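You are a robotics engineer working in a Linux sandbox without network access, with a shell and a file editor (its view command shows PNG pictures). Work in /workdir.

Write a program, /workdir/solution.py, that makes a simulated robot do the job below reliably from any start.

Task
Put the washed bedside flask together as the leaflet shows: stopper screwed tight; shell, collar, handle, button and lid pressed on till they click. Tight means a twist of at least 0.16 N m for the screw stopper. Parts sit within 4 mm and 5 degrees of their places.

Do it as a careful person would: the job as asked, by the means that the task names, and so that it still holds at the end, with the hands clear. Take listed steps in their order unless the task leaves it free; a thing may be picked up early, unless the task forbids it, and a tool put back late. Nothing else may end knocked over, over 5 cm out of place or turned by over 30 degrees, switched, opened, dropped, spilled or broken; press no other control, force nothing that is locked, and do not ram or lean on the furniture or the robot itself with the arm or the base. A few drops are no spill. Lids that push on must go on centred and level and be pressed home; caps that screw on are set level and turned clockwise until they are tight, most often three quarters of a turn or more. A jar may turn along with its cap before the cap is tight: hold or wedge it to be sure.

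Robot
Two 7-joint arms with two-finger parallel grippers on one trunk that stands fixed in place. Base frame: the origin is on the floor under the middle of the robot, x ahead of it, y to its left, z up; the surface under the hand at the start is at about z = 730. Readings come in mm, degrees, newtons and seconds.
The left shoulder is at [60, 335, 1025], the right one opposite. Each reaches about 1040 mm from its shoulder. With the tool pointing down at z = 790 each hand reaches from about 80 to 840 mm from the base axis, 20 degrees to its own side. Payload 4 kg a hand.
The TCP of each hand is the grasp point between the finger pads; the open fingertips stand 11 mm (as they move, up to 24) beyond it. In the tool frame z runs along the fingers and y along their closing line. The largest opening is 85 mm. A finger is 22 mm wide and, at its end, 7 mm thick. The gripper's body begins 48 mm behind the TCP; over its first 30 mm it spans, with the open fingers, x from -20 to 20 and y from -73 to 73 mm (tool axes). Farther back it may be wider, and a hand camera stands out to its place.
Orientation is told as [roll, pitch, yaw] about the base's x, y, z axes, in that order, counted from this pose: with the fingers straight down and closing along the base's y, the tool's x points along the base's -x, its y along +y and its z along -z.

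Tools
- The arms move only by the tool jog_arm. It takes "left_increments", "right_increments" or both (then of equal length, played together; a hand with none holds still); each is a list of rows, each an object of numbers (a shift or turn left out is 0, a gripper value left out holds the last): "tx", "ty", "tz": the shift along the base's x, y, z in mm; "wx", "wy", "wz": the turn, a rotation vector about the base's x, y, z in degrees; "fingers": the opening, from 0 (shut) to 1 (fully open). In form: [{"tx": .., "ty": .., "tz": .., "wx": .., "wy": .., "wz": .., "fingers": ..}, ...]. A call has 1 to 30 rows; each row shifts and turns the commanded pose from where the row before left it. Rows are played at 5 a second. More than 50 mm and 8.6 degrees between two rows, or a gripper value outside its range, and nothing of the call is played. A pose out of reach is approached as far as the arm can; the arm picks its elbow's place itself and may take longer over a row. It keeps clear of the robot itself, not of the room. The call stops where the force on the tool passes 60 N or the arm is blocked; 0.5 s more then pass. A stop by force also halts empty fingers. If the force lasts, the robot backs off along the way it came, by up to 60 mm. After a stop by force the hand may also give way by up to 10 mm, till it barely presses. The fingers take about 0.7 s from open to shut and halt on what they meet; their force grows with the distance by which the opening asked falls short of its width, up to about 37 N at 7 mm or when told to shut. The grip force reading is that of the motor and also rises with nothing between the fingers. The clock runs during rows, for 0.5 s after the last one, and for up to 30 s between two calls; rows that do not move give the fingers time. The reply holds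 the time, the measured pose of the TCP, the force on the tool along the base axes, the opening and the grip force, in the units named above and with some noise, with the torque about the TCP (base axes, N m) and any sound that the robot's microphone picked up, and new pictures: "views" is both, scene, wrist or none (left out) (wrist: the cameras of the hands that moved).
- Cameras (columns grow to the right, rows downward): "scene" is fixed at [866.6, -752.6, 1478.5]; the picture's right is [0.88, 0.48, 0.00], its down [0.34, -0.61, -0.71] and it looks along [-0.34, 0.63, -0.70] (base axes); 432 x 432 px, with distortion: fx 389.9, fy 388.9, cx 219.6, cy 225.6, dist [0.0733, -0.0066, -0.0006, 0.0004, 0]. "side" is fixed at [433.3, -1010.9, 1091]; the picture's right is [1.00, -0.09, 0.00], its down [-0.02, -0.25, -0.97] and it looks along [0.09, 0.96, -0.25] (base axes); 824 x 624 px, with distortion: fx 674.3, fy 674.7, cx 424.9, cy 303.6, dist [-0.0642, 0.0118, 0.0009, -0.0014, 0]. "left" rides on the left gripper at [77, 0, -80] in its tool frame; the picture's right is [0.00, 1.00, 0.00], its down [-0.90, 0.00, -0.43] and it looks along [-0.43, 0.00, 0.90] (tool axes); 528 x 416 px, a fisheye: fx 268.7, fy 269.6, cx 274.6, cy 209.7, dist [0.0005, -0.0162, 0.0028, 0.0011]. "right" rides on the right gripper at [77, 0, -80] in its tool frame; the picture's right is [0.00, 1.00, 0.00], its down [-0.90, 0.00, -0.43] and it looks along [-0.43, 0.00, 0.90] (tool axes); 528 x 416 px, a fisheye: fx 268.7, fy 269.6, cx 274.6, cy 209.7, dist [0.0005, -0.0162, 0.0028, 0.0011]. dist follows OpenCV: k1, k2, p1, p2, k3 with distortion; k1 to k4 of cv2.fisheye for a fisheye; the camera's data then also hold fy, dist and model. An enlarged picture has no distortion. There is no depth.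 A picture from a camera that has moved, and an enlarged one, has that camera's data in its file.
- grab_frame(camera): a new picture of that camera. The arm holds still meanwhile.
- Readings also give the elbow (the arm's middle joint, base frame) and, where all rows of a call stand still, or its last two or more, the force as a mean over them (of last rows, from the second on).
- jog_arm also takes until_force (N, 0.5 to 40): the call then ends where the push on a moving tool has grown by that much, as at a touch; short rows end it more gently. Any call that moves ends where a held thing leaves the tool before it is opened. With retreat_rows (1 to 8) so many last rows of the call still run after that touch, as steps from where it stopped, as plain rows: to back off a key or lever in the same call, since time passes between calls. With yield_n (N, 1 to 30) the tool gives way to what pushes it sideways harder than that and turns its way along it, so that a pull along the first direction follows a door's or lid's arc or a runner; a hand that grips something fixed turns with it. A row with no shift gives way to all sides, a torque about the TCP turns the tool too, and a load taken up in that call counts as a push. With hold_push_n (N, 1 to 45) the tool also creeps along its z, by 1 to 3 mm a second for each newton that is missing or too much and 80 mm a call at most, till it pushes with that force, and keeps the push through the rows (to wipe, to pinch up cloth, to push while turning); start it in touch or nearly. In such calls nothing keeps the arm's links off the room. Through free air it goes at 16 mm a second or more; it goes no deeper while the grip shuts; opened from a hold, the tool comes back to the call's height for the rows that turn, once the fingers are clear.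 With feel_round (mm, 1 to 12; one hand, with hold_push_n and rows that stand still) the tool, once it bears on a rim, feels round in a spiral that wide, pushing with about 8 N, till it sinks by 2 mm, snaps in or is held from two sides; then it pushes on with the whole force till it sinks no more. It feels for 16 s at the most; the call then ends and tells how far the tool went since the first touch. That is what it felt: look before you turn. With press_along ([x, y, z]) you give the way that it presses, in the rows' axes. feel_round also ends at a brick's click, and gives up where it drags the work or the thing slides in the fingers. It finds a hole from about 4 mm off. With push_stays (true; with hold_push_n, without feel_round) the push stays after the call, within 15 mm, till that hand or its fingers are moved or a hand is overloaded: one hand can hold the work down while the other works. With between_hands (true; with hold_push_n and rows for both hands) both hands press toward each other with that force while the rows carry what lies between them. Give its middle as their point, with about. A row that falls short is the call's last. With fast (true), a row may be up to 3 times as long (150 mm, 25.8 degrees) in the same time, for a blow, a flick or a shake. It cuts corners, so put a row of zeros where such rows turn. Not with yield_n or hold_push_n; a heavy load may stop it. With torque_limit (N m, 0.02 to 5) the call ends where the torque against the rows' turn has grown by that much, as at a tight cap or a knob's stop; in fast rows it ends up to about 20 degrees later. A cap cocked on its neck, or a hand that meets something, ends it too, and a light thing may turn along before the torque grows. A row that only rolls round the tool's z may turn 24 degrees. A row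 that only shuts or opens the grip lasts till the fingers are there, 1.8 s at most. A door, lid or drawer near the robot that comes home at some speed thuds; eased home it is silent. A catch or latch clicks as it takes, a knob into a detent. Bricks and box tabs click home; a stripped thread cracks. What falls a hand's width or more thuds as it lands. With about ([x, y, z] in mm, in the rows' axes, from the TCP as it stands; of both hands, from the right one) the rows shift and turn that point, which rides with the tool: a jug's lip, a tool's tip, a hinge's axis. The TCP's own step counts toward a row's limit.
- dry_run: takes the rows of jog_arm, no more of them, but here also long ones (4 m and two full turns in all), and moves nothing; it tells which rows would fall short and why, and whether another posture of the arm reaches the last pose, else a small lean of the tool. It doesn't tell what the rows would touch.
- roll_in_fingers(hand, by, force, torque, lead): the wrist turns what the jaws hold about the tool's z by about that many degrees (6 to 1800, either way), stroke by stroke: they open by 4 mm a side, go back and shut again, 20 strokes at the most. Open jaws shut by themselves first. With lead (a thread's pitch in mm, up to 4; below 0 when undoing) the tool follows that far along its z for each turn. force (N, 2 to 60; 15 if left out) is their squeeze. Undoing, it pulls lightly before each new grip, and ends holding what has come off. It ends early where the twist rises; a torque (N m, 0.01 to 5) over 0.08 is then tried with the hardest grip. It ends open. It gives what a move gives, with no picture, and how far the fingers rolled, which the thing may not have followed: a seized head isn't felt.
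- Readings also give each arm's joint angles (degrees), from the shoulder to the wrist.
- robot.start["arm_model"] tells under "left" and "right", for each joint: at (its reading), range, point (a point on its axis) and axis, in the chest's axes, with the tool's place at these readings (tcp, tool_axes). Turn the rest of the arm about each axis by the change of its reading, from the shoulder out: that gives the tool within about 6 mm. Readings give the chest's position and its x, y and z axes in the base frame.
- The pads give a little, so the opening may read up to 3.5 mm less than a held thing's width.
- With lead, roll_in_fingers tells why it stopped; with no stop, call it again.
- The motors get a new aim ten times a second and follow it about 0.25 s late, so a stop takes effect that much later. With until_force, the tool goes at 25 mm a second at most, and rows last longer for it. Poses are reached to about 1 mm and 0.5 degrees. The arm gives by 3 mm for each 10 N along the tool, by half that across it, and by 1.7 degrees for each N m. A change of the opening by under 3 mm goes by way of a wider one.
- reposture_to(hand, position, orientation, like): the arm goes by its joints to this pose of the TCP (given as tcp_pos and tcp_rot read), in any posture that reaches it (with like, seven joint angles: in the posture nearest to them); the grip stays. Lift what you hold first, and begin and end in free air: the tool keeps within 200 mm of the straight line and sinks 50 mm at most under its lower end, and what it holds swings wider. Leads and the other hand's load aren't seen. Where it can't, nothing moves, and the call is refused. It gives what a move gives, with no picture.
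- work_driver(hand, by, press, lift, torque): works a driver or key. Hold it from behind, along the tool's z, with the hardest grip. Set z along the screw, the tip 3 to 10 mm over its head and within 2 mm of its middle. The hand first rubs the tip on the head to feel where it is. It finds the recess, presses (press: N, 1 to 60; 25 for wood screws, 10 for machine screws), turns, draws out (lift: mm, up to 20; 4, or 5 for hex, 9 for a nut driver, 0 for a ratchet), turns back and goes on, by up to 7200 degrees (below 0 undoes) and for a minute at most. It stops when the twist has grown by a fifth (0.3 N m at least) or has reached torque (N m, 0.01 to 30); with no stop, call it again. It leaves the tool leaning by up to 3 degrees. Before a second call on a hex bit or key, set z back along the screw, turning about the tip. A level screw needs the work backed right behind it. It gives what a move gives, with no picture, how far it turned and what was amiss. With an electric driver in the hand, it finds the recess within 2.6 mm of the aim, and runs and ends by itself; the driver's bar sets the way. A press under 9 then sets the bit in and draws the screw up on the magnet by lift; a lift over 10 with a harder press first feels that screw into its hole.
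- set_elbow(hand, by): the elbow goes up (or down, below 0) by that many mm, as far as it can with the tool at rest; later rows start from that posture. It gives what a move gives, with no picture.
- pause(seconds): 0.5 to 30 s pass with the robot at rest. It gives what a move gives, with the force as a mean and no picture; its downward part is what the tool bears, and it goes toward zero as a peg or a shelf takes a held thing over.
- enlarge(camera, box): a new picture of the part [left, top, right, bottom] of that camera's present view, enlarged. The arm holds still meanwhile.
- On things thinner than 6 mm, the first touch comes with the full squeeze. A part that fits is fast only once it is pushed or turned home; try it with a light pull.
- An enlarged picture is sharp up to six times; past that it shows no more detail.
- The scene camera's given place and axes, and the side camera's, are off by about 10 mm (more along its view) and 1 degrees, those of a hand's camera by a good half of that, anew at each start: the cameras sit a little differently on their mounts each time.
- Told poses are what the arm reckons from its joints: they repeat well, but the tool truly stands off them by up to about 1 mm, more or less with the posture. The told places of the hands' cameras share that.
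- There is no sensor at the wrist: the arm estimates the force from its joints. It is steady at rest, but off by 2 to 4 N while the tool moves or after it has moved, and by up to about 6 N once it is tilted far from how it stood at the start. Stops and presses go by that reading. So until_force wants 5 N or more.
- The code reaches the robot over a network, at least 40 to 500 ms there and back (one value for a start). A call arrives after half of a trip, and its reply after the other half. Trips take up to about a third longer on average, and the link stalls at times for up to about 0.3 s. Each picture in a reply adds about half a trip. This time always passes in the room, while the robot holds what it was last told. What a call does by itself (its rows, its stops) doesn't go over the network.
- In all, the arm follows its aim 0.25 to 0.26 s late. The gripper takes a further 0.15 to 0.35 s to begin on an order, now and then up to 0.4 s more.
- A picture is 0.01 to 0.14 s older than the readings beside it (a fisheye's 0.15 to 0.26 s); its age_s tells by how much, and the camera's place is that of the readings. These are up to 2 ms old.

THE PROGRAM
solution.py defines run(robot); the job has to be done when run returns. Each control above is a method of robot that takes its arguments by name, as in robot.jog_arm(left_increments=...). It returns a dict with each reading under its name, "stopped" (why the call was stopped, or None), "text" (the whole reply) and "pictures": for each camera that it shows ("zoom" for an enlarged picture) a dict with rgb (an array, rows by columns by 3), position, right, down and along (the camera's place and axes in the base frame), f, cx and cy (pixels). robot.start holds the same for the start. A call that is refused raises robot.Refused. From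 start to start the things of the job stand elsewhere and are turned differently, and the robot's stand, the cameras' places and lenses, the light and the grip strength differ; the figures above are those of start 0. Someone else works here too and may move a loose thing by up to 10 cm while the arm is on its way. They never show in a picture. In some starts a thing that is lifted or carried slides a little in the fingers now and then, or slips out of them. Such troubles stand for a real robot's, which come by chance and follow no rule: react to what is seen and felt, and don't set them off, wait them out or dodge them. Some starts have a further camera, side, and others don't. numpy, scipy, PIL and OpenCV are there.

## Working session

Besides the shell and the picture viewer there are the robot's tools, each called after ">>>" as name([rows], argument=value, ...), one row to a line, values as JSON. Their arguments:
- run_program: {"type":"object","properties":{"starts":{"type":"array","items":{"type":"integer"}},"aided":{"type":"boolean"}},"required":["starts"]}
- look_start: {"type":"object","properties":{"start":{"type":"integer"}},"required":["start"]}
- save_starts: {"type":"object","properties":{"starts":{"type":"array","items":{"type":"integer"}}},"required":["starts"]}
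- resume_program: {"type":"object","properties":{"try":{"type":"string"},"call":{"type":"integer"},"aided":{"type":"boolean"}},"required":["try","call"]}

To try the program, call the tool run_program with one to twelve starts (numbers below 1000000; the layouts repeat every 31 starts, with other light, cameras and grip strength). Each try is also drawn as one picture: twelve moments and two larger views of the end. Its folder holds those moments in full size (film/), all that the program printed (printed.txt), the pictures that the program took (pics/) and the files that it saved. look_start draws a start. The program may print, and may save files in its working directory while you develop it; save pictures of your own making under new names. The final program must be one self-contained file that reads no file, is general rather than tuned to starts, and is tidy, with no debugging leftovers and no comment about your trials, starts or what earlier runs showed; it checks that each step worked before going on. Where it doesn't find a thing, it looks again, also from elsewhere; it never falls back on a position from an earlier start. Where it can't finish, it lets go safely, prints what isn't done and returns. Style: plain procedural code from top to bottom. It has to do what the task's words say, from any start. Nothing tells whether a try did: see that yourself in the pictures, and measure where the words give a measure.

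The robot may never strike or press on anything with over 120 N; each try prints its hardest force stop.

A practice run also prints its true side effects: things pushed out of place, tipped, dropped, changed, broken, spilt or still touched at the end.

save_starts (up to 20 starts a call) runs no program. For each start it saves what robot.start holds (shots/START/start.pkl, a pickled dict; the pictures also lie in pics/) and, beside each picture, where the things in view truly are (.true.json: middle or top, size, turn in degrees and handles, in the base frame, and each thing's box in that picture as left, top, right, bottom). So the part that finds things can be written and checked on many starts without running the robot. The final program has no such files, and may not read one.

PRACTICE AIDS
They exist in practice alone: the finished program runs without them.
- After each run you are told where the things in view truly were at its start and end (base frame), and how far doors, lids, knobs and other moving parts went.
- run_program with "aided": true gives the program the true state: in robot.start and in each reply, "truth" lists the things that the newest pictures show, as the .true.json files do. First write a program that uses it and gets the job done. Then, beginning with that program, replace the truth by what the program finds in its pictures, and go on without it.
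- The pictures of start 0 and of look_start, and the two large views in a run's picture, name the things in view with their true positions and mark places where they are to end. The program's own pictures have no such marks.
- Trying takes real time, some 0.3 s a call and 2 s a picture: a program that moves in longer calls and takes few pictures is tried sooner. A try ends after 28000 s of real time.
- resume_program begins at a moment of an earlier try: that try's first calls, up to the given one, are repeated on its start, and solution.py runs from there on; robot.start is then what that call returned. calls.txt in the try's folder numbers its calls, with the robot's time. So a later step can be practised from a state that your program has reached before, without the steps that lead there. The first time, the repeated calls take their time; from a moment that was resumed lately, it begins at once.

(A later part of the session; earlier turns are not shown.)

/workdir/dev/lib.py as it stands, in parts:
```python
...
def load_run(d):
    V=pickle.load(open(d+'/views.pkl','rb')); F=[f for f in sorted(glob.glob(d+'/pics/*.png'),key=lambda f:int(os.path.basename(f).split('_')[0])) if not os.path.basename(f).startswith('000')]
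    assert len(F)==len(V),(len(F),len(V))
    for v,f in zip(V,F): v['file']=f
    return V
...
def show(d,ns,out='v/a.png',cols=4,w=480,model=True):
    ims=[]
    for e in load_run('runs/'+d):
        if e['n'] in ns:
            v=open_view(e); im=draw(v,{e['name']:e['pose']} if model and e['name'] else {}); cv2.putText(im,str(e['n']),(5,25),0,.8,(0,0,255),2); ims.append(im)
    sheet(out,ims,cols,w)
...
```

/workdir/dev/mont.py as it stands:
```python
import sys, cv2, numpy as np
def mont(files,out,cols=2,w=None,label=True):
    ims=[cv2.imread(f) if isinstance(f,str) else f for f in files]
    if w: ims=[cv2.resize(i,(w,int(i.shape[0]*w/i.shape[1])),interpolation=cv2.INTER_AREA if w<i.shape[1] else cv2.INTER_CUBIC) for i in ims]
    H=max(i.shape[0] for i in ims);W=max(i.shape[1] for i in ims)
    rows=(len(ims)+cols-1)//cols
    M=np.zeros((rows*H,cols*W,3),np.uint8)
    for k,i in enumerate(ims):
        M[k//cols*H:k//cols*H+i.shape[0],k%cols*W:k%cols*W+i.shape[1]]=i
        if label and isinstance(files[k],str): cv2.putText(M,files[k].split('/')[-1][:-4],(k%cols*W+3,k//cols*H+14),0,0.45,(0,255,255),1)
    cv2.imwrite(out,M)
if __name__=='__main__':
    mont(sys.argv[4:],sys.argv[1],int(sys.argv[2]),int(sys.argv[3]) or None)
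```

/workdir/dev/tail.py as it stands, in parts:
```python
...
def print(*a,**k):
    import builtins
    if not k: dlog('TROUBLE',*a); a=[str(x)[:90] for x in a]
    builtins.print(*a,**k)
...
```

```bash
cd /workdir; grep -v -e "^\[[0-9]* [0-9]*s\]    " -e FITS -e FOUND runs/033_start51/dev.txt | awk '/===== handle/{f=1} f' | head -48 | cut -c1-210
```

```text
[151 338s] ===== handle
[151 338s] PLAN handle 2.4 left tilt 40.0 goal [453.  317.  805.5] 135.0
[153 344s] SIGHT handle ok 0.84 [ 786.4 -103.6  730. ] moved [-0.1  0.6  0. ] 
[160 369s] GRIP handle SLID [0.64, 0.67, 0.67, 0.7] d [16.4 -0.3 12.1] 11.1 
[160 369s] TROUBLE handle: it has slid in the fingers
[164 389s] GRIP handle firm [0.78, 0.76, 0.77, 0.78, 0.58] d [0.3 0.3 0.2] 0.0 
[169 400s] ===== handle
[169 400s] PLAN handle 2.3 left tilt 40.0 goal [453.  317.  805.5] 135.0
[172 405s] SIGHT handle MISS 0.10 [ 792.5 -117.3  730. ] moved [  6.1 -13.7   0. ] 
[172 405s] TROUBLE handle: it is not where it was
[172 405s] ===== search handle
[180 425s] INSPECT handle 0.11 [ 794.  -107.5  752.8] axis [-1.   0.1  0. ] [0.1, 0.11, 0.12, 0.06, 0.07, 0.13, 0.14, 0.09, 0.07, 0.09] 
[192 480s] INSPECT handle 0.52 [ 687.4 -104.   753. ] axis [ 1. -0.  0.] [0.3, 0.42, 0.52, 0.15, 0.17, 0.31, 0.32, 0.16, 0.18, 0.29] 
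[192 480s] ===== handle
[192 480s] PLAN handle 10.8 right tilt 85.0 goal [519.5  37.6 730. ] -30.0
[194 490s] SIGHT handle ok 0.70 [ 627.4 -103.6  752.4] moved [-1.8  0.2  0. ] 
[201 504s] GRIP handle firm [0.65, 0.66, 0.5, 0.61, 0.6] d [-0.1  0.1  1. ] 0.0 
[206 513s] ===== handle
[206 513s] PLAN handle 0.1 right tilt 0.0 goal [519.5  37.6 730. ] -30.0
[209 519s] SIGHT handle ok 0.77 [514.4  41.8 730. ] moved [-5.1  4.2  0. ] 
[215 527s] GRIP handle firm [0.8, 0.66, 0.73, 0.71] d [-0.7 -0.3  2.9] 0.5 
[219 536s] ===== handle
[219 536s] PLAN handle 0.0 right tilt 0.0 goal [519.5  37.6 730. ] -30.0
[221 538s] SIGHT handle ok 0.62 [518.9  37.4 730. ] moved [-0.6 -0.2  0. ] 
[227 546s] GRIP handle firm [0.78, 0.71, 0.72, 0.52] d [-0.8 -0.4  1.7] 0.4 
[232 557s] ===== handle
[232 557s] PLAN handle 0.0 right tilt 0.0 goal [519.5  37.6 730. ] -30.0
[234 559s] SIGHT handle ok 0.75 [519.1  37.9 730. ] moved [-0.4  0.3  0. ] 
[240 567s] GRIP handle firm [0.78, 0.7, 0.6, 0.75, 0.72] d [ 1.6  0.2 -0. ] -0.0 
[245 578s] ===== handle
[245 578s] PLAN handle 0.0 right tilt 0.0 goal [519.5  37.6 730. ] -30.0
[247 580s] SIGHT handle ok 0.76 [521.2  36.7 730. ] moved [ 1.7 -0.9  0. ] 
[253 587s] GRIP handle SLID [0.8, 0.75, 0.69, 0.63] d [-0.8 -0.3  4.4] 0.9 
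[257 596s] ===== handle
[257 596s] PLAN handle 0.0 right tilt 0.0 goal [519.5  37.6 730. ] -30.0
[259 598s] SIGHT handle ok 0.78 [522.1  35.5 730. ] moved [ 2.6 -2.1  0. ] 
[265 606s] GRIP handle SLID [0.77, 0.48, 0.7, 0.56] d [-1.3 -0.7  3. ] 0.5 
[269 615s] ===== handle
[269 615s] PLAN handle 0.0 right tilt 0.0 goal [519.5  37.6 730. ] -30.0
[271 617s] SIGHT handle ok 0.76 [520.9  36.7 730. ] moved [ 1.4 -1.   0. ] 
[277 625s] GRIP handle firm [0.76, 0.71, 0.51, 0.66] d [-0.4 -0.1  2.4] 0.4 
[281 634s] ===== handle
[281 634s] PLAN handle 0.0 right tilt 0.0 goal [519.5  37.6 730. ] -30.0
[283 636s] SIGHT handle ok 0.79 [518.5  38.  730. ] moved [-1.   0.3  0. ] 
[289 644s] GRIP handle SLID [0.81, 0.74, 0.57, 0.69] d [-1.  -0.2  4.3] 0.8 
[293 653s] ===== handle
[293 653s] PLAN handle 0.0 right tilt 0.0 goal [519.5  37.6 730. ] -30.0
[295 655s] SIGHT handle ok 0.78 [522.  36. 730.] moved [ 2.4 -1.6  0. ] 
```

```bash
cd /workdir && grep -v -e "^\[[0-9]* [0-9]*s\]    " -e FITS -e FOUND runs/033_start48/dev.txt | awk '/===== button/{f=1} /===== lid/{f=0} f' | head -48 | cut -c1-180
```

```text
[261 538s] ===== button
[261 538s] PLAN button 1.6 right tilt 30.0 goal [ 603.4 -155.5  962.3] 0.0
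[264 546s] SIGHT button ok 0.83 [ 508.2 -130.   730. ] moved [0.8 0.1 0. ] 
[270 556s] GRIP button SLID [0.79, 0.6, 0.61, 0.81] d [ 1.7 -0.3  0.4] 3.7 
[270 556s] TROUBLE button: it has slid in the fingers
[272 560s] GRIP button firm [0.85, 0.83, 0.83, 0.83, 0.8] d [-0.5  0.2 -0.2] 0.0 
[277 570s] ===== button
[277 570s] PLAN button 1.5 right tilt 30.0 goal [ 603.4 -155.5  962.3] 0.0
[279 573s] SIGHT button ok 0.86 [ 507.9 -128.1  730. ] moved [-0.3  1.8  0. ] 
[285 582s] GRIP button SLID [0.82, 0.66, 0.62, 0.5] d [ 1.5 -0.3  0.1] 3.6 
[285 582s] TROUBLE button: it has slid in the fingers
[287 586s] GRIP button firm [0.85, 0.85, 0.85, 0.85, 0.75] d [-0.2  0.2 -0.1] 0.0 
[292 596s] ===== button
[292 596s] PLAN button 1.5 right tilt 30.0 goal [ 603.4 -155.5  962.3] 0.0
[294 598s] SIGHT button ok 0.79 [ 507.6 -127.1  730. ] moved [-0.3  1.   0. ] 
[300 608s] GRIP button SLID [0.79, 0.59, 0.62, 0.66] d [ 1.4  0.7 -0.1] 3.3 
[300 608s] TROUBLE button: it has slid in the fingers
[302 612s] GRIP button firm [0.85, 0.85, 0.5, 0.85, 0.74] d [-0.  -0.5 -0. ] 0.0 
[307 622s] ===== button
[307 622s] PLAN button 1.5 right tilt 30.0 goal [ 603.4 -155.5  962.3] 0.0
[309 624s] SIGHT button ok 0.76 [ 506.8 -125.9  730. ] moved [-0.8  1.3  0. ] 
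[315 634s] GRIP button SLID [0.79, 0.77, 0.82, 0.55] d [1.6 0.1 0.2] 3.6 
[315 634s] TROUBLE button: it has slid in the fingers
[317 639s] GRIP button firm [0.82, 0.82, 0.82, 0.82, 0.71] d [-0.2  0.1 -0.1] -0.0 
[322 648s] ===== button
[322 648s] PLAN button 1.5 right tilt 30.0 goal [ 603.4 -155.5  962.3] 0.0
[324 650s] SIGHT button ok 0.81 [ 506.6 -124.   730. ] moved [-0.2  1.9  0. ] 
[330 660s] GRIP button SLID [0.78, 0.8, 0.78, 0.52] d [1.8 0.  0.3] 3.5 
[330 660s] TROUBLE button: it has slid in the fingers
[332 664s] GRIP button firm [0.83, 0.83, 0.83, 0.83, 0.76] d [-0.3  0.  -0.1] -0.0 
[337 674s] ===== button
[337 674s] PLAN button 1.5 right tilt 30.0 goal [ 603.4 -155.5  962.3] 0.0
[339 676s] SIGHT button ok 0.82 [ 506.3 -122.3  730. ] moved [-0.3  1.8  0. ] 
[345 685s] GRIP button firm [0.84, 0.81, 0.6, 0.58, 0.84] d [0.6 0.2 0.3] -0.0 
[346 685s] SIGHT stopper ok 0.67 [ 603.9 -155.7  938.5] moved [ 0.5 -0.2  0. ] 
```

```bash
cd /workdir && sed -n '/^def grip_at\|^def standing_grips/,$p' src/g_plan.py; grep -n "^def " src/g_plan.py | head -40
```

```text
def standing_grips(name, for_flask):
    turns = [turn for turn in grip_turns(name) if name != "collar" or abs(turn % 180 - 90) >= 45]
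    return [(tilt / 30 if tilt >= 0 else -tilt / 8, *grip_pose(name, turn, tilt))
            for turn in ([0] if name == "handle" and for_flask else turns)
            for tilt in (range(-10, 51, 10) if for_flask else range(-30, 71, 10))]


def grip_at(point, turn, tilt, width, beyond, aside=0):
    """The tool's pose with its fingertips that far beyond a point, and that far aside."""
    return hand_pose(point, turn, tilt) @ frame((aside, 0, beyond - finger_reach(width)))


def meets_spout(place, tool, width):
    """Tells whether a wider piece of the collar would meet the fingers as they come down and shut."""
    x, y, z = np.vstack([apply(inverse(lifted(tool, rise)) @ place, hull_points("collar")) for rise in (0, 15, 30)]).T
    return np.any((abs(x) < 14) & (abs(y) > width / 2 + 1.2) & (z < finger_reach(width) + 2))


def fallen_grips(name):
    """Grips from above on a part that has fallen, for each turn of the fingers in the part's frame."""
    place, grips = state["places"][name], {}
    for rank, (width, x, z, axis) in enumerate(GIRTHS[name]):
        outside = hand_points(min(85, round(width + 16)))
        for turn, tilt, (beyond, aside) in itertools.product(SPAN_TURNS[axis], range(-175, 180, 10), PAD_SPOTS):
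            grip = frame((x, 0, z), turn) @ grip_at((0, 0, 0), 0, tilt, width, beyond, aside)
            pose = place @ grip
            if (lean_of(pose) < 72 and abs(pose[2, 1]) < 0.6 and over_table(pose, width)
                    and gap_to(name, inverse(grip), outside[outside[:, 2] < -34]).min() > 3
                    and clearance(apply(pose, outside), [name]).min() > 4
                    and not (name == "collar" and meets_spout(place, pose, width))):
                cost = (lean_of(pose) / 50) ** 2 + 3 / beyond + abs(aside) / 15 + rank / 8 + 4 * abs(pose[2, 1])
                grips.setdefault(turn, []).append((cost, grip, width))
    return grips


def suited_grips(grips, rest):
    """For each tilt of the tool, the best grip with which the part can be put down in this rest."""
    best = {}
    for cost, grip, width in sorted(grips, key=lambda each: each[0]):
        key = tuple(grip[:3, 2].round(2))
        if key not in best and over_table(lifted(rest @ grip, TABLE), width):
            best[key] = (cost + (lean_of(rest @ grip) / 50) ** 2, grip, width)
    return list(best.values())


def on_flask(pose):
    return pose[2, 3] > TABLE + 5 and upright(pose)


def plan_move(name, grips, goals):
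    """The cheapest cost, hand, grip, width and goal for taking the part to one of the goals.

    A grip is its cost, the tool's pose in the part's frame and the width. A goal is its cost, the
    part's pose and the height from which it comes down."""
    place, known, picks = state["places"][name], {}, []
    rise = entry_height(name) + 10 if on_flask(place) else carry_height()
    for hand, (cost, grip, width) in itertools.product(SIDES, grips):
        cost += pose_cost(hand, lifted(place @ grip, 20 * on_flask(place)), min(85, width + 16), [name], rise)
        if cost < np.inf:
            spin = lean_and_spin(hand, place @ grip)[1]
            cost += abs(spin - lean_and_spin(hand, tool_pose(hand))[1]) / 500 + 0.2 * (hand != state["working"])
            picks.append((cost, hand, grip, width, spin))
    best = (np.inf, None, None, None, None)
    for cost, hand, grip, width, spin in sorted(picks, key=lambda pick: pick[0]):
        for extra, goal, rise in goals:
            if cost + extra < best[0]:
                pose = lifted(goal @ grip, 20 * on_flask(goal))
                key = (hand, *np.round(pose, 1).ravel())
                if key not in known:
                    known[key] = pose_cost(hand, pose, min(85, width + 14), [name], rise), lean_and_spin(hand, pose)[1]
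                total = cost + extra + known[key][0] + abs(known[key][1] - spin) / 500
                if total < best[0]:
                    best = (total, hand, grip, width, goal)
    return best


def seat_pose(name, target, yaw=0):
    """Where the part goes on the flask, given the pose of the part that it is lined up with."""
    height = TABLE + SEATS[name][0] + THREAD_DEPTH * (name == "stopper")
    if name == "handle":
        return frame((*target[:2, 3], height), (0, 0, heading(target[:, 0]))) @ frame((HANDLE_OFFSET, 0, 0))
    return frame((*target[:2, 3], height), (0, 0, yaw))


def entry_height(name):
    """How far above its seat the part is clear of what it goes into."""
    top = max(state["places"][each][2, 3] + HEIGHTS[each] for each in state["built"])
    return 23 if name == "handle" else top + 6 - seat_pose(name, np.eye(4))[2, 3]


def top_pose(hand, name, place, spin=0):
    """The pose of the hand that fastens the part from above."""
    yaw = bearing(hand, place[:3, 3]) + 180 + spin
    if name == "stopper":
        return frame(place[:3, 3]) @ grip_pose(name, yaw, 0)[0]
    return backed(hand_pose(apply(place, [0, 0, HEIGHTS[name]]), yaw), finger_reach(PRESS_OPENING))


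def plan_side_grip(hand, name, place):
    """The cheapest cost and grip for holding the flask by its shell, or by its collar from the spout's side."""
    flask, outside = state["built"] + ["collar"], hand_points(85)
    collar = state["places"]["collar"]
    pieces = [("collar", collar)] + [("handle", seat_pose("handle", collar))] * (name == "collar" or "handle" in flask)
    (width, height, *tilts), plans = SIDE_GRIPS[name], [(np.inf, None)]
    for turn, tilt in itertools.product(range(0, 360, 10), tilts):
        grip = grip_at((0, 0, height), turn, tilt, width, 7)
        pose, swing = place @ grip, heading(grip[:, 2]) * (name == "collar")
        crossing = SIDES[hand] * pose[1, 2]
        if crossing > 0.2 or abs(swing) > 55 or strain(hand, pose, 5) == np.inf:
            continue
        if all(gap_to(*piece, apply(pose, outside[outside[:, 2] < -30])).min() > 6 for piece in pieces):
            cost = max(pose_cost(hand, backed(pose, back), 85, flask) for back in (0, SIDE_RUN))
            plans.append((cost + 0.5 * (1 + crossing) + (swing / 70) ** 2, grip))
    return min(plans, key=lambda plan: plan[0])


def plan_fastening(name, held):
    """The cheapest cost, hand over the named part, hand that holds the flask, and grip on the held part."""
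    seat, plans = seat_pose(name, state["places"]["shell"]), []
    for hand, holder in itertools.permutations(SIDES):
        cost, grip = plan_side_grip(holder, held, state["places"][held])
        plans.append((cost + strain(hand, lifted(top_pose(hand, name, seat), 30), 3), hand, holder, grip))
    return min(plans, key=lambda plan: plan[0])


def later_cost(collar):
    """With the collar in this pose: the cost of fastening, of fitting the handle, and of its being in the way."""
    stand, state["places"]["collar"] = state["places"]["collar"], collar
    cost = plan_fastening("collar", "shell")[0] + plan_fastening("lid", "collar")[0]
    if cost < np.inf:
        seat, grips = seat_pose("handle", collar), standing_grips("handle", True)
        costs = [extra + pose_cost(hand, lifted(seat @ grip, 20), 30, ["handle"], 70) + REGRIP_COST
                 for hand in SIDES for extra, grip, _ in grips]
        if "handle" in state["places"]:
            costs.append(plan_move("handle", grips, [(0, seat, 70)])[0])
        gaps = [np.linalg.norm((seat - place)[:2, 3]) for name, place in state["places"].items() if name in PARTS[-4:]]
        cost += min(costs) + (110 - min([110, *gaps])) / 15
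    state["places"]["collar"] = stand
    return cost


def flask_goals(name):
    target = state["places"][SEATS[name][1]]
    if name == "handle":
        return [(0, seat_pose(name, target), 70)]
    seats = [seat_pose(name, target, yaw) for yaw in range(0, 360, 15)]
    return [(later_cost(seat) if name == "collar" else 0, seat, entry_height(name) + 10) for seat in seats]


def spot_costs(name, spots):
    """How ill each spot suits the part: too far from or near to a shoulder, or crowded."""
    spans = np.array([np.linalg.norm((spots - shoulder)[:, :2], axis=1) for shoulder in SHOULDERS.values()])
    low, high = (clearance(spots + [0, 0, z], [name]) for z in (5, 100))
    low = low - RADII[name]
    cost = ((spans - 600).clip(0) + (380 - spans).clip(0)).sum(0) / 120 + (spans.min(0) - 610).clip(0) / 30
    if name == "foot":
        ahead, aside = spots[:, 0], np.abs(spots[:, 1])
        cost += (400 - ahead).clip(0) / 60 + (aside - 160).clip(0) / 50 + (aside - 272).clip(0)
    return cost + (40 - low).clip(0) / 30 + (110 - high).clip(0) / 80, low


def free_spots(name, count):
    """The best free spots of the table for the part, with their costs."""
    low, high = state["table"].min((0, 1)), state["table"].max((0, 1))
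    spots = np.array([(x, y, TABLE) for x in np.arange(low[0], high[0], 8) for y in np.arange(low[1], high[1], 8)
                      if cv2.pointPolygonTest(state["table"], (float(x), float(y)), True) > 8])
    costs, gaps = spot_costs(name, spots)
    costs[gaps < 14] = np.inf
    best = []
    for _ in range(count):
        best.append((costs.min(), spots[costs.argmin()]))
        costs[np.linalg.norm(spots - best[-1][1], axis=1) < 60] = np.inf
    return best


def table_goals(name, spots, rest=np.eye(4)):
    """Goals in which the part rests in this way on one of the spots."""
    goals = [(cost, frame(spot, (0, 0, yaw)) @ rest, carry_height()) for cost, spot in spots for yaw in range(0, 360, 15)]
    return [goal for goal in goals if clearance(apply(goal[1], hull_points(name)), [name]).min() > 8]


def plan_raising(name):
    """Plans to stand a fallen part up. A flat one may be let go aslant, and one on its head may be laid down.

    Where the hands have no room for any of that, the part is moved as it lies."""
    place, spots, grips = state["places"][name], free_spots(name, 4), fallen_grips(name)
    balance = np.degrees(np.arctan2(2 * SOLIDS[name][0][1], HEIGHTS[name]))
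    ways = [(0, 0, 0)] + [(1 + tilt / 30 + drop / 20, tilt, drop) for tilt in (20, 40, 60) if tilt < balance - 9 for drop in (0, 30)]
    ways += [(6, RESTS[name][1][0], 0)] * (not lying(place))
    best, raising = (np.inf, None, None, None, None), []
    for (extra, tilt, drop), side, turn in itertools.product(ways, (1, -1), grips):
        rest = lifted(resting(name, side * tilt, -turn[2]), drop)
        suited = [] if turn[0] or extra > best[0] else suited_grips(grips[turn], rest)
        if suited:
            raising.append(suited[0])
            goals = [(cost + extra, goal, rise) for cost, goal, rise in table_goals(name, spots, rest)]
            best = min(best, plan_move(name, suited, goals), key=lambda plan: plan[0])
    if best[0] < np.inf:
        return best
    rest = frame((*-middle_of(name, place)[:2], -TABLE)) @ place
    goals = [(cost + min([9] + [pose_cost(hand, goal @ grip, width + 16, [name]) for hand in SIDES for _, grip, width in raising[:12]]),
              goal, rise) for cost, goal, rise in table_goals(name, spots, rest)]
    return plan_move(name, [grip for each in grips.values() for grip in suited_grips(each, rest)], goals)


def plan_step(name):
    """Plans to take the part to the flask or, where that is awkward, to a handier spot first."""
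    if not upright(state["places"][name]):
        return plan_raising(name)
    if name == "foot":
        return plan_move(name, standing_grips(name, False), table_goals(name, free_spots(name, 6)))
    direct = plan_move(name, standing_grips(name, True), flask_goals(name))
    if direct[0] < (2 * REGRIP_COST + 3 * (name == "collar") if name not in state["shifted"] else np.inf):
        return direct
    detour = plan_move(name, standing_grips(name, False), table_goals(name, free_spots(name, 6)))
    return detour if detour[0] + REGRIP_COST < direct[0] else direct

4:def arm_posture(hand, pose):
20:def within_limits(hand, pose):
25:def strain(hand, pose, spare=0.0):
38:def hand_points(opening):
46:def arm_points(hand, pose, opening):
54:def clearance(points, skip):
65:def over_table(pose, width):
71:def pose_cost(hand, pose, opening, skip, rise=0.0):
85:def loose_parts():
89:def carry_height():
94:def headroom(points):
104:def load_points(hand, opening):
110:def room_for(hand, pose, opening):
116:def cheapest_path(first, last, step_cost, estimate):
133:def route(hand, start, end, opening):
166:def grip_pose(name, turn, tilt):
177:def grip_turns(name):
181:def standing_grips(name, for_flask):
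188:def grip_at(point, turn, tilt, width, beyond, aside=0):
193:def meets_spout(place, tool, width):
199:def fallen_grips(name):
216:def suited_grips(grips, rest):
226:def on_flask(pose):
230:def plan_move(name, grips, goals):
257:def seat_pose(name, target, yaw=0):
265:def entry_height(name):
271:def top_pose(hand, name, place, spin=0):
279:def plan_side_grip(hand, name, place):
297:def plan_fastening(name, held):
306:def later_cost(collar):
322:def flask_goals(name):
330:def spot_costs(name, spots):
342:def free_spots(name, count):
356:def table_goals(name, spots, rest=np.eye(4)):
362:def plan_raising(name):
386:def plan_step(name):
```

```bash
cd /workdir && grep -e "PLAN\|TROUBLE\|INSPECT" runs/033_start51/dev.txt | awk '/PLAN handle/{f=1} f' | sed 's/^\[\([0-9]*\) [0-9]*s\]/\1/' | awk '{k=$0; sub(/^[0-9]* /,"",k); if(k!=p){ if(c>1)print "   x"c; print; c=1} else c++; p=k}' | head -24 | cut -c1-150
```

```text
151 PLAN handle 2.4 left tilt 40.0 goal [453.  317.  805.5] 135.0
160 TROUBLE handle: it has slid in the fingers
169 PLAN handle 2.3 left tilt 40.0 goal [453.  317.  805.5] 135.0
172 TROUBLE handle: it is not where it was
180 INSPECT handle 0.11 [ 794.  -107.5  752.8] axis [-1.   0.1  0. ] [0.1, 0.11, 0.12, 0.06, 0.07, 0.13, 0.14, 0.09, 0.07, 0.09] 
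192 INSPECT handle 0.52 [ 687.4 -104.   753. ] axis [ 1. -0.  0.] [0.3, 0.42, 0.52, 0.15, 0.17, 0.31, 0.32, 0.16, 0.18, 0.29] 
192 PLAN handle 10.8 right tilt 85.0 goal [519.5  37.6 730. ] -30.0
206 PLAN handle 0.1 right tilt 0.0 goal [519.5  37.6 730. ] -30.0
219 PLAN handle 0.0 right tilt 0.0 goal [519.5  37.6 730. ] -30.0
   x34
634 TROUBLE handle: stopped in row 6 (right hand): the held thing left the tool; the commanded pose is now the measured one
641 INSPECT handle 0.48 [525.5  43.8 788.2] axis [0. 0. 1.] [0.48, 0.17, 0.18, 0.17, 0.18, 0.16, 0.16, 0.12, 0.18, 0.48] 
654 INSPECT handle 0.51 [526.3  44.7 788.2] axis [0. 0. 1.] [0.51, 0.21, 0.23, 0.18, 0.2, 0.17, 0.18, 0.15, 0.16, 0.49] 
654 PLAN handle 0.0 left tilt 0.0 goal [463.5   5.6 730. ] -45.0
   x251
3944 TROUBLE handle: stopped in row 6 (left hand): the held thing left the tool; the commanded pose is now the measured one
3950 INSPECT handle 0.04 [453.3  -8.1 788.2] axis [0. 0. 1.] [0.06, 0.03, 0.04, 0.17, 0.11, 0.04, 0.05, 0.08, 0.09, 0.07] 
3964 INSPECT handle 0.22 [ 562.8 -195.4  737.8] axis [-0.7  0.7  0.1] [0.17, 0.17, 0.2, 0.13, 0.18, 0.17, 0.18, 0.2, 0.22, 0.22] 
3971 INSPECT handle 0.16 [333.4  52.7 788.2] axis [0. 0. 1.] [0.17, 0.21, 0.27, 0.1, 0.18, 0.19, 0.26, 0.18, 0.21, 0.12] 
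3979 INSPECT handle 0.24 [414.  -23.9 750.1] axis [ 0.7 -0.7  0. ] [0.15, 0.15, 0.24, 0.16, 0.16, 0.21, 0.21, 0.21, 0.22, 0.16] 
4001 INSPECT handle 0.00 [ 975.4 -587.1  755.1] axis [ 0.7 -0.7  0. ] [] 
4001 INSPECT handle 0.00 [ 863.  -473.3  755.1] axis [-0.7  0.7  0. ] [] 
4001 INSPECT handle 0.00 [ 996.9 -605.8  754.3] axis [ 0.7 -0.7  0. ] [] 
4001 TROUBLE handle: the handle is nowhere to be seen
```

```bash
cd /workdir && sh dev/calls.sh 033_start51 155 171 170 2>/dev/null | head -30; cat dev/calls.sh; cat dev/lib.py | head -80
```

```text
[155 347s] jog l 7 uf10 [763.5,-103.5,850.1] [0.1,39.9,-179.8] F [-0.9,1.1,1.7] Tz -0.12 op 33.5 0.1 
[156 349s] jog l 3 [763.4,-103.4,850.2] [0.1,39.9,-179.8] F [-0.7,1.4,1.8] Tz -0.13 op 17.9 22.7 
[158 368s] jog l 30 [358.5,342.7,1039.2] [0.0,39.9,164.7] F [1.0,-0.6,-0.1] Tz -0.11 op 17.9 22.2 
[159 369s] jog l 2 [358.6,342.6,1039.1] [-0.1,39.8,164.7] F [1.0,0.2,-0.7] Tz -0.2 op 17.9 23.1 
[160 369s] GRIP handle SLID [0.64,0.67,0.67,0.7] d [16.4 -0.3 12.1] 11.1 
[160 369s] TROUBLE handle: it has slid in the fingers
[161 384s] jog l 30 [766.0,-104.3,893.2] [0.2,28.9,179.9] F [-0.5,1.5,-0.1] Tz -0.19 op 17.9 23.2 
[162 386s] jog l 3 [766.1,-103.8,885.1] [0.2,28.9,179.9] F [0.2,2.3,-1.1] Tz -0.29 op 17.9 22.3 
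[163 389s] set l 0 {'by': 56.11490250382576} [766.1,-103.7,885.0] [0.1,28.9,179.9] F [-0.1,2.2,-0.3] Tz -0.22 op 17.9 22.9 
[164 389s] GRIP handle firm [0.78,0.76,0.77,0.78,0.58] d [0.3 0.3 0.2] 0.0 
[165 391s] jog l 3 [765.9,-103.4,870.4] [0.0,28.7,-179.6] F [0.3,1.7,-0.1] Tz -0.27 op 17.9 22.6 
[166 394s] jog l 14 uf6 [766.4,-104.0,856.8] [0.0,28.8,-179.6] F [-0.3,0.7,2.3] Tz -0.15 op 17.9 22.8 STOP14 F+ as much as was asked
[167 396s] jog l 5 uf6 [766.2,-104.2,856.8] [0.0,29.0,-179.6] F [-0.1,1.1,2.3] Tz -0.18 op 17.9 23.3 STOP5 F+ as much as was asked
[168 398s] jog l 3 [766.2,-104.1,856.7] [0.0,29.0,179.9] F [-0.1,0.9,1.5] Tz -0.06 op 30.4 0.1 
[169 400s] jog l 5 [766.1,-104.2,898.3] [0.0,29.0,179.9] F [0.9,1.2,1.2] Tz -0.12 op 30.4 0.0 
[169 400s] ===== handle
[169 400s] PLAN handle 2.3 left tilt 40.0 goal [453. 317. 805.5] 135.0
[170 402s] jog l 6 [763.2,-103.8,897.8] [0.3,39.7,-179.8] F [1.8,1.8,1.0] Tz -0.19 op 33.3 0.0 
[171 405s] set l 0 {'by': 105.70810559111624} [763.3,-103.8,897.5] [0.3,39.7,-179.7] F [1.5,2.2,0.0] Tz -0.36 op 33.3 0.0 
#!/bin/sh
# sh dev/calls.sh RUN fromcall tocall [width]
awk -F'[[ ]' -v a=$2 -v b=$3 '$2>=a && $2<=b' runs/$1/dev.txt | sed -E "s/J \[[^]]*\]//; s/\{'until_force': ([0-9]+)\}/uf\1/; s/stopped in row ([0-9]+) \([a-z ]*\): /STOP\1 /; s/the force on the tool changed by/F+/; s/; the commanded pose.*//; s/ +/ /g; s/, /,/g" | cut -c1-${4:-170}
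import pickle,sys,glob,time,os
os.chdir('/workdir'); sys.path.insert(0,'dev')
from mont import mont
for f in sorted(glob.glob('src/*.py')): exec(compile(open(f).read(),f,'exec'))
np.set_printoptions(precision=2,suppress=True,linewidth=170)
TRUTH=pickle.load(open('dev/truth.pkl','rb'))
def true_poses(s):
    P={}
    for n,t in TRUTH[s%31].items():
        k=n.split()[-1]
        if k in PROFILES or k in BOXES: P[k]=frame([*t['centre'][:2],730],[0,0,t['yaw']])@frame([-3.5 if k=='collar' else 0,0,0])
    return P
def load_survey(path):
    state['mount']={h:np.eye(4) for h in SIDES}
    L=pickle.load(open(path,'rb'))
    return [make_view(e['hand'],e['pic'],e['tool'],e['opening']) for e in L]
def draw(v,P,gam=.8,up=1):
    im=(255*(v['lens']['rgb'][...,::-1]/255.)**gam).astype('u1').copy(); im[v['free']<.5]//=2
    im=cv2.resize(im,None,fx=up,fy=up)
    for n,T in P.items():
        for p in seen_edges(v,n,T)[1]: cv2.circle(im,(int(((p[0]+.5)*up-.5)*16),int(((p[1]+.5)*up-.5)*16)),8,(0,255,0),-1,cv2.LINE_AA,4)
    return im
CAL29={'right':frame([5.11,-2.05,-10],[-.54,.51,-.19]),'left':frame([1.55,7.02,3.18],[.23,-.19,-.08])}
def old_view(e,margin=1.5):
    state['readings']=e['r']; h=e['cam']
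    return make_view(h,e['pic'],tool_pose(h),e['r'][h+'_opening'])
def precal(path):
    V=load_survey(path)
    for h in SIDES: centre_on_fingers([v for v in V if v['hand']==h and v['opening']>84])
    return [make_view(v['hand'],v['lens'],v['tool'],v['opening']) for v in V]
def load_run(d):
    V=pickle.load(open(d+'/views.pkl','rb')); F=[f for f in sorted(glob.glob(d+'/pics/*.png'),key=lambda f:int(os.path.basename(f).split('_')[0])) if not os.path.basename(f).startswith('000')]
    assert len(F)==len(V),(len(F),len(V))
    for v,f in zip(V,F): v['file']=f
    return V
def open_view(e):
    state.update(mount=dict(e['mount']),held=e['held'],places=dict(e['places']))
    return make_view(e['hand'],{**e['lens'],'rgb':cv2.imread(e['file'])[...,::-1]},e['tool'],e['opening'])
def others_of(e):
    P=dict(e['places'])
    for n,g in e['held'].values(): P[n]=e['tool']@g
    return [(n,p) for n,p in P.items() if n!=e['name'] and np.linalg.norm((p-e['pose'])[:2,3])<160]
def survey_views(d):
    V=[open_view(e) for e in load_run(d)[:10]]
    return list(pickle.load(open(d+'/room.pkl','rb'))['first view'].values())+V
def sheet(path,ims,cols,w=400):
    ims=[cv2.resize(i,(w,int(w*ims[0].shape[0]/ims[0].shape[1])),interpolation=cv2.INTER_AREA) for i in ims]; ims+=[0*ims[0]]*(-len(ims)%cols)
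    cv2.imwrite(path,np.vstack([np.hstack(ims[i:i+cols]) for i in range(0,len(ims),cols)]))
def load_state(d,n):
    state.update(pickle.load(open(f'runs/{d}/state{n}.pkl','rb'))); state.update(pickle.load(open(f'runs/{d}/room.pkl','rb')))
    R={}
    for l in open(f'runs/{d}/dev.txt'):
        m=re.match(r'\[(\d+) \d+s\] +\w\w\w (l|r) \d+ (\{.*?\})? \[(.*?)\] \[(.*?)\].* op (\S+)',l)
        if m and int(m[1])<=n:
            h={'l':'left','r':'right'}[m[2]]; R[h+'_tcp_pos']=eval(m[4]); R[h+'_tcp_rot']=eval(m[5]); R[h+'_opening']=float(m[6])
    state['readings']=R; state['aim']={}
    if 'heights' in state: map_room()
def room_picture(s=None):
    H=(state['room']<=0).sum(2)*STEP; im=cv2.applyColorMap((H.clip(0,300)*.85).astype('u1'),cv2.COLORMAP_JET); im[H==0]=255; im[H>390]=160
    im=cv2.resize(im,None,fx=2,fy=2,interpolation=cv2.INTER_NEAREST); px=lambda p:tuple(int(v) for v in ((np.array(p[:2])-CORNER[:2])/2)[::-1])
    for n,p in state['places'].items(): cv2.circle(im,px(p[:3,3]),int(RADII[n]/2),(0,150,0),1); cv2.putText(im,n[:3],px(p[:3,3]),0,.35,(0,0,0))
    if s is not None:
        for n,t in TRUTH[s%31].items():
            if 'size' not in t: continue
            if n.split()[-1] not in SOLIDS: cv2.polylines(im,[np.int32([px(apply(frame(t['centre'],(0,0,t.get('yaw',0))),[a*t['size'][0]/2,b*t['size'][1]/2,0])) for a,b in((1,1),(1,-1),(-1,-1),(-1,1))])],True,(255,0,255))
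            else: cv2.circle(im,px(t['centre']),2,(0,0,255),-1)
    return im
def surveys(which=None):
    for d in sorted(glob.glob('runs/*_start*/room.pkl')):
        d=d.split('/')[1]; s=int(d.split('start')[1])
        if int(d[:3])<23 or which and not re.search(which,d) or 'MOUNT' not in open(f'runs/{d}/dev.txt').read(): continue
        n=min(int(f.split('state')[-1][:-4]) for f in glob.glob(f'runs/{d}/state*.pkl'))
        V=survey_views('runs/'+d); load_state(d,n)
        yield s,[make_view(v['hand'],v['lens'],v['tool'],v['opening']) for v in V]
    for s in (29,20,8,25,28,9,14,12):
        if which and not re.search(which,f'015_start{s}'): continue
        V=load_survey(f'runs/015_start{s}/survey.pkl'); state['mount'],state['places']=pickle.load(open(f'dev/cal{s}.pkl','rb'))
        yield s,[make_view(v['hand'],v['lens'],v['tool'],v['opening']) for v in V]
def true_pose_of(e,n):
    t=e['truth'][n]; return frame([*t['centre'][:2],t['centre'][2]-HEIGHTS[n]/2],[0,0,t['yaw']])@frame([-3.5*(n=='collar'),0,0])
```

```bash
cd /workdir && export OPENBLAS_NUM_THREADS=1 && sed -n '81,120p' dev/lib.py && python -c "
exec(open('dev/lib.py').read())
V=load_run('runs/033_start51'); print([(e['n'],e['name']) for e in V if 150<e['n']<225])
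show('033_start51',[153,160,164,172,190,192,194,209])
"
```

```text
def show(d,ns,out='v/a.png',cols=4,w=480,model=True):
    ims=[]
    for e in load_run('runs/'+d):
        if e['n'] in ns:
            v=open_view(e); im=draw(v,{e['name']:e['pose']} if model and e['name'] else {}); cv2.putText(im,str(e['n']),(5,25),0,.8,(0,0,255),2); ims.append(im)
    sheet(out,ims,cols,w)
state['shunned']={h:[] for h in SIDES}
[(151, 'collar'), (153, 'handle'), (157, 'handle'), (160, 'handle'), (164, 'handle'), (172, 'handle'), (175, 'handle'), (177, 'handle'), (180, 'handle'), (182, None), (184, None), (186, None), (188, 'handle'), (190, 'handle'), (192, 'handle'), (194, 'handle'), (198, 'handle'), (201, 'handle'), (209, 'handle'), (213, 'handle'), (215, 'handle'), (221, 'handle')]
```

View /workdir/v/a.png

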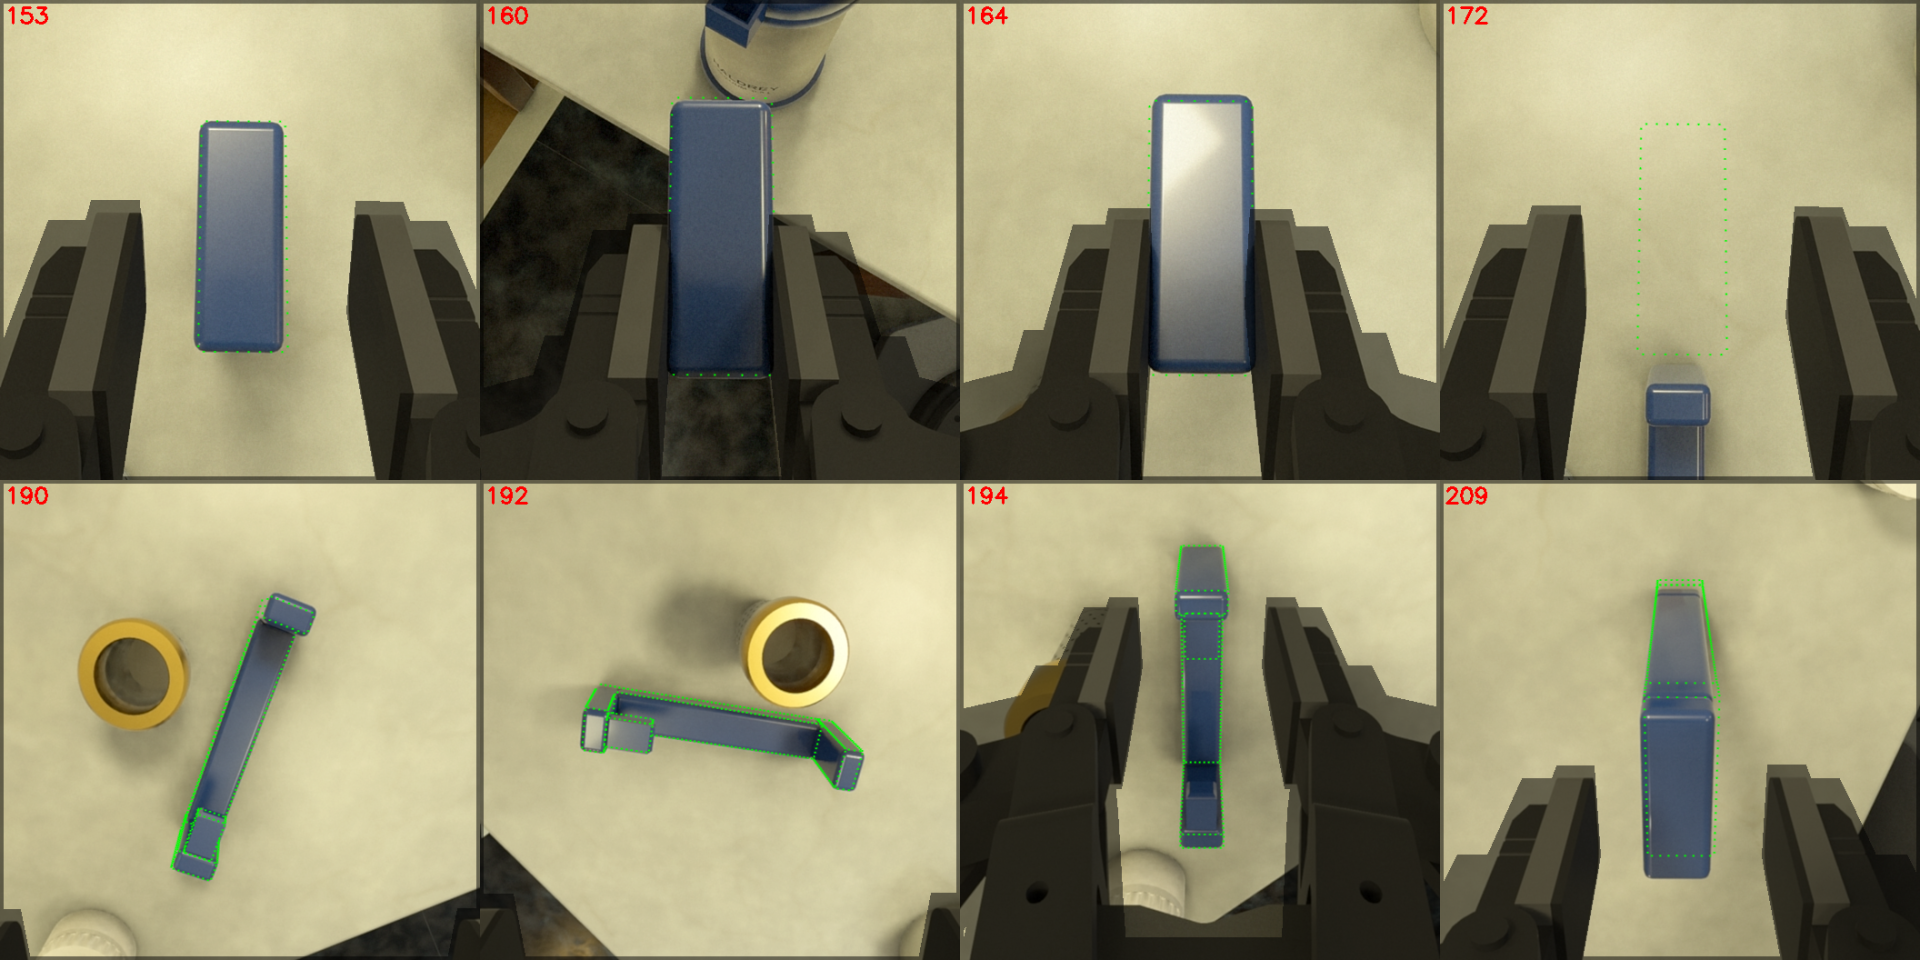

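```bash
cd /workdir && export OPENBLAS_NUM_THREADS=1
cat > dev/q44.py <<'E'
# dataset of grip checks: null share vs best moved share
exec(open('dev/lib.py').read())
def one(d):
    out=[]
    try: V=load_run(d)
    except Exception as e: return out
    base=None
    for e in V:
        by=e.get('by') or []
        if by[-1:]==['take']: base=e
        elif by[-1:]==['check_grip'] and base is not None and base['name']==e['name']:
            out.append((d,base,e))
    return out
D=[x for d in sorted(glob.glob('runs/0[23]*_start*')) if int(d[5:8])>=26 for x in one(d)[:40]]
pickle.dump(D,open('v/grips.pkl','wb')); print(len(D))
E
python dev/q44.py; python - <<'E'
import pickle
D=pickle.load(open('/workdir/v/grips.pkl','rb'))
d,b,e=D[100]; print(d,b['by'],e['by'],e['truth'].get(e['name']))
E
```

```text
727
runs/027_start15 ['assemble', 'fit', 'take'] ['<genexpr>', 'insert', 'check_grip'] {'name': 'steel lid', 'centre': [571.0, -162.0, 1033.0], 'size': [58.0, 58.0, 47.0], 'yaw': -41.0, 'tilt': 0, 'foot_top_z': [1010.0, 1057.0]}
```

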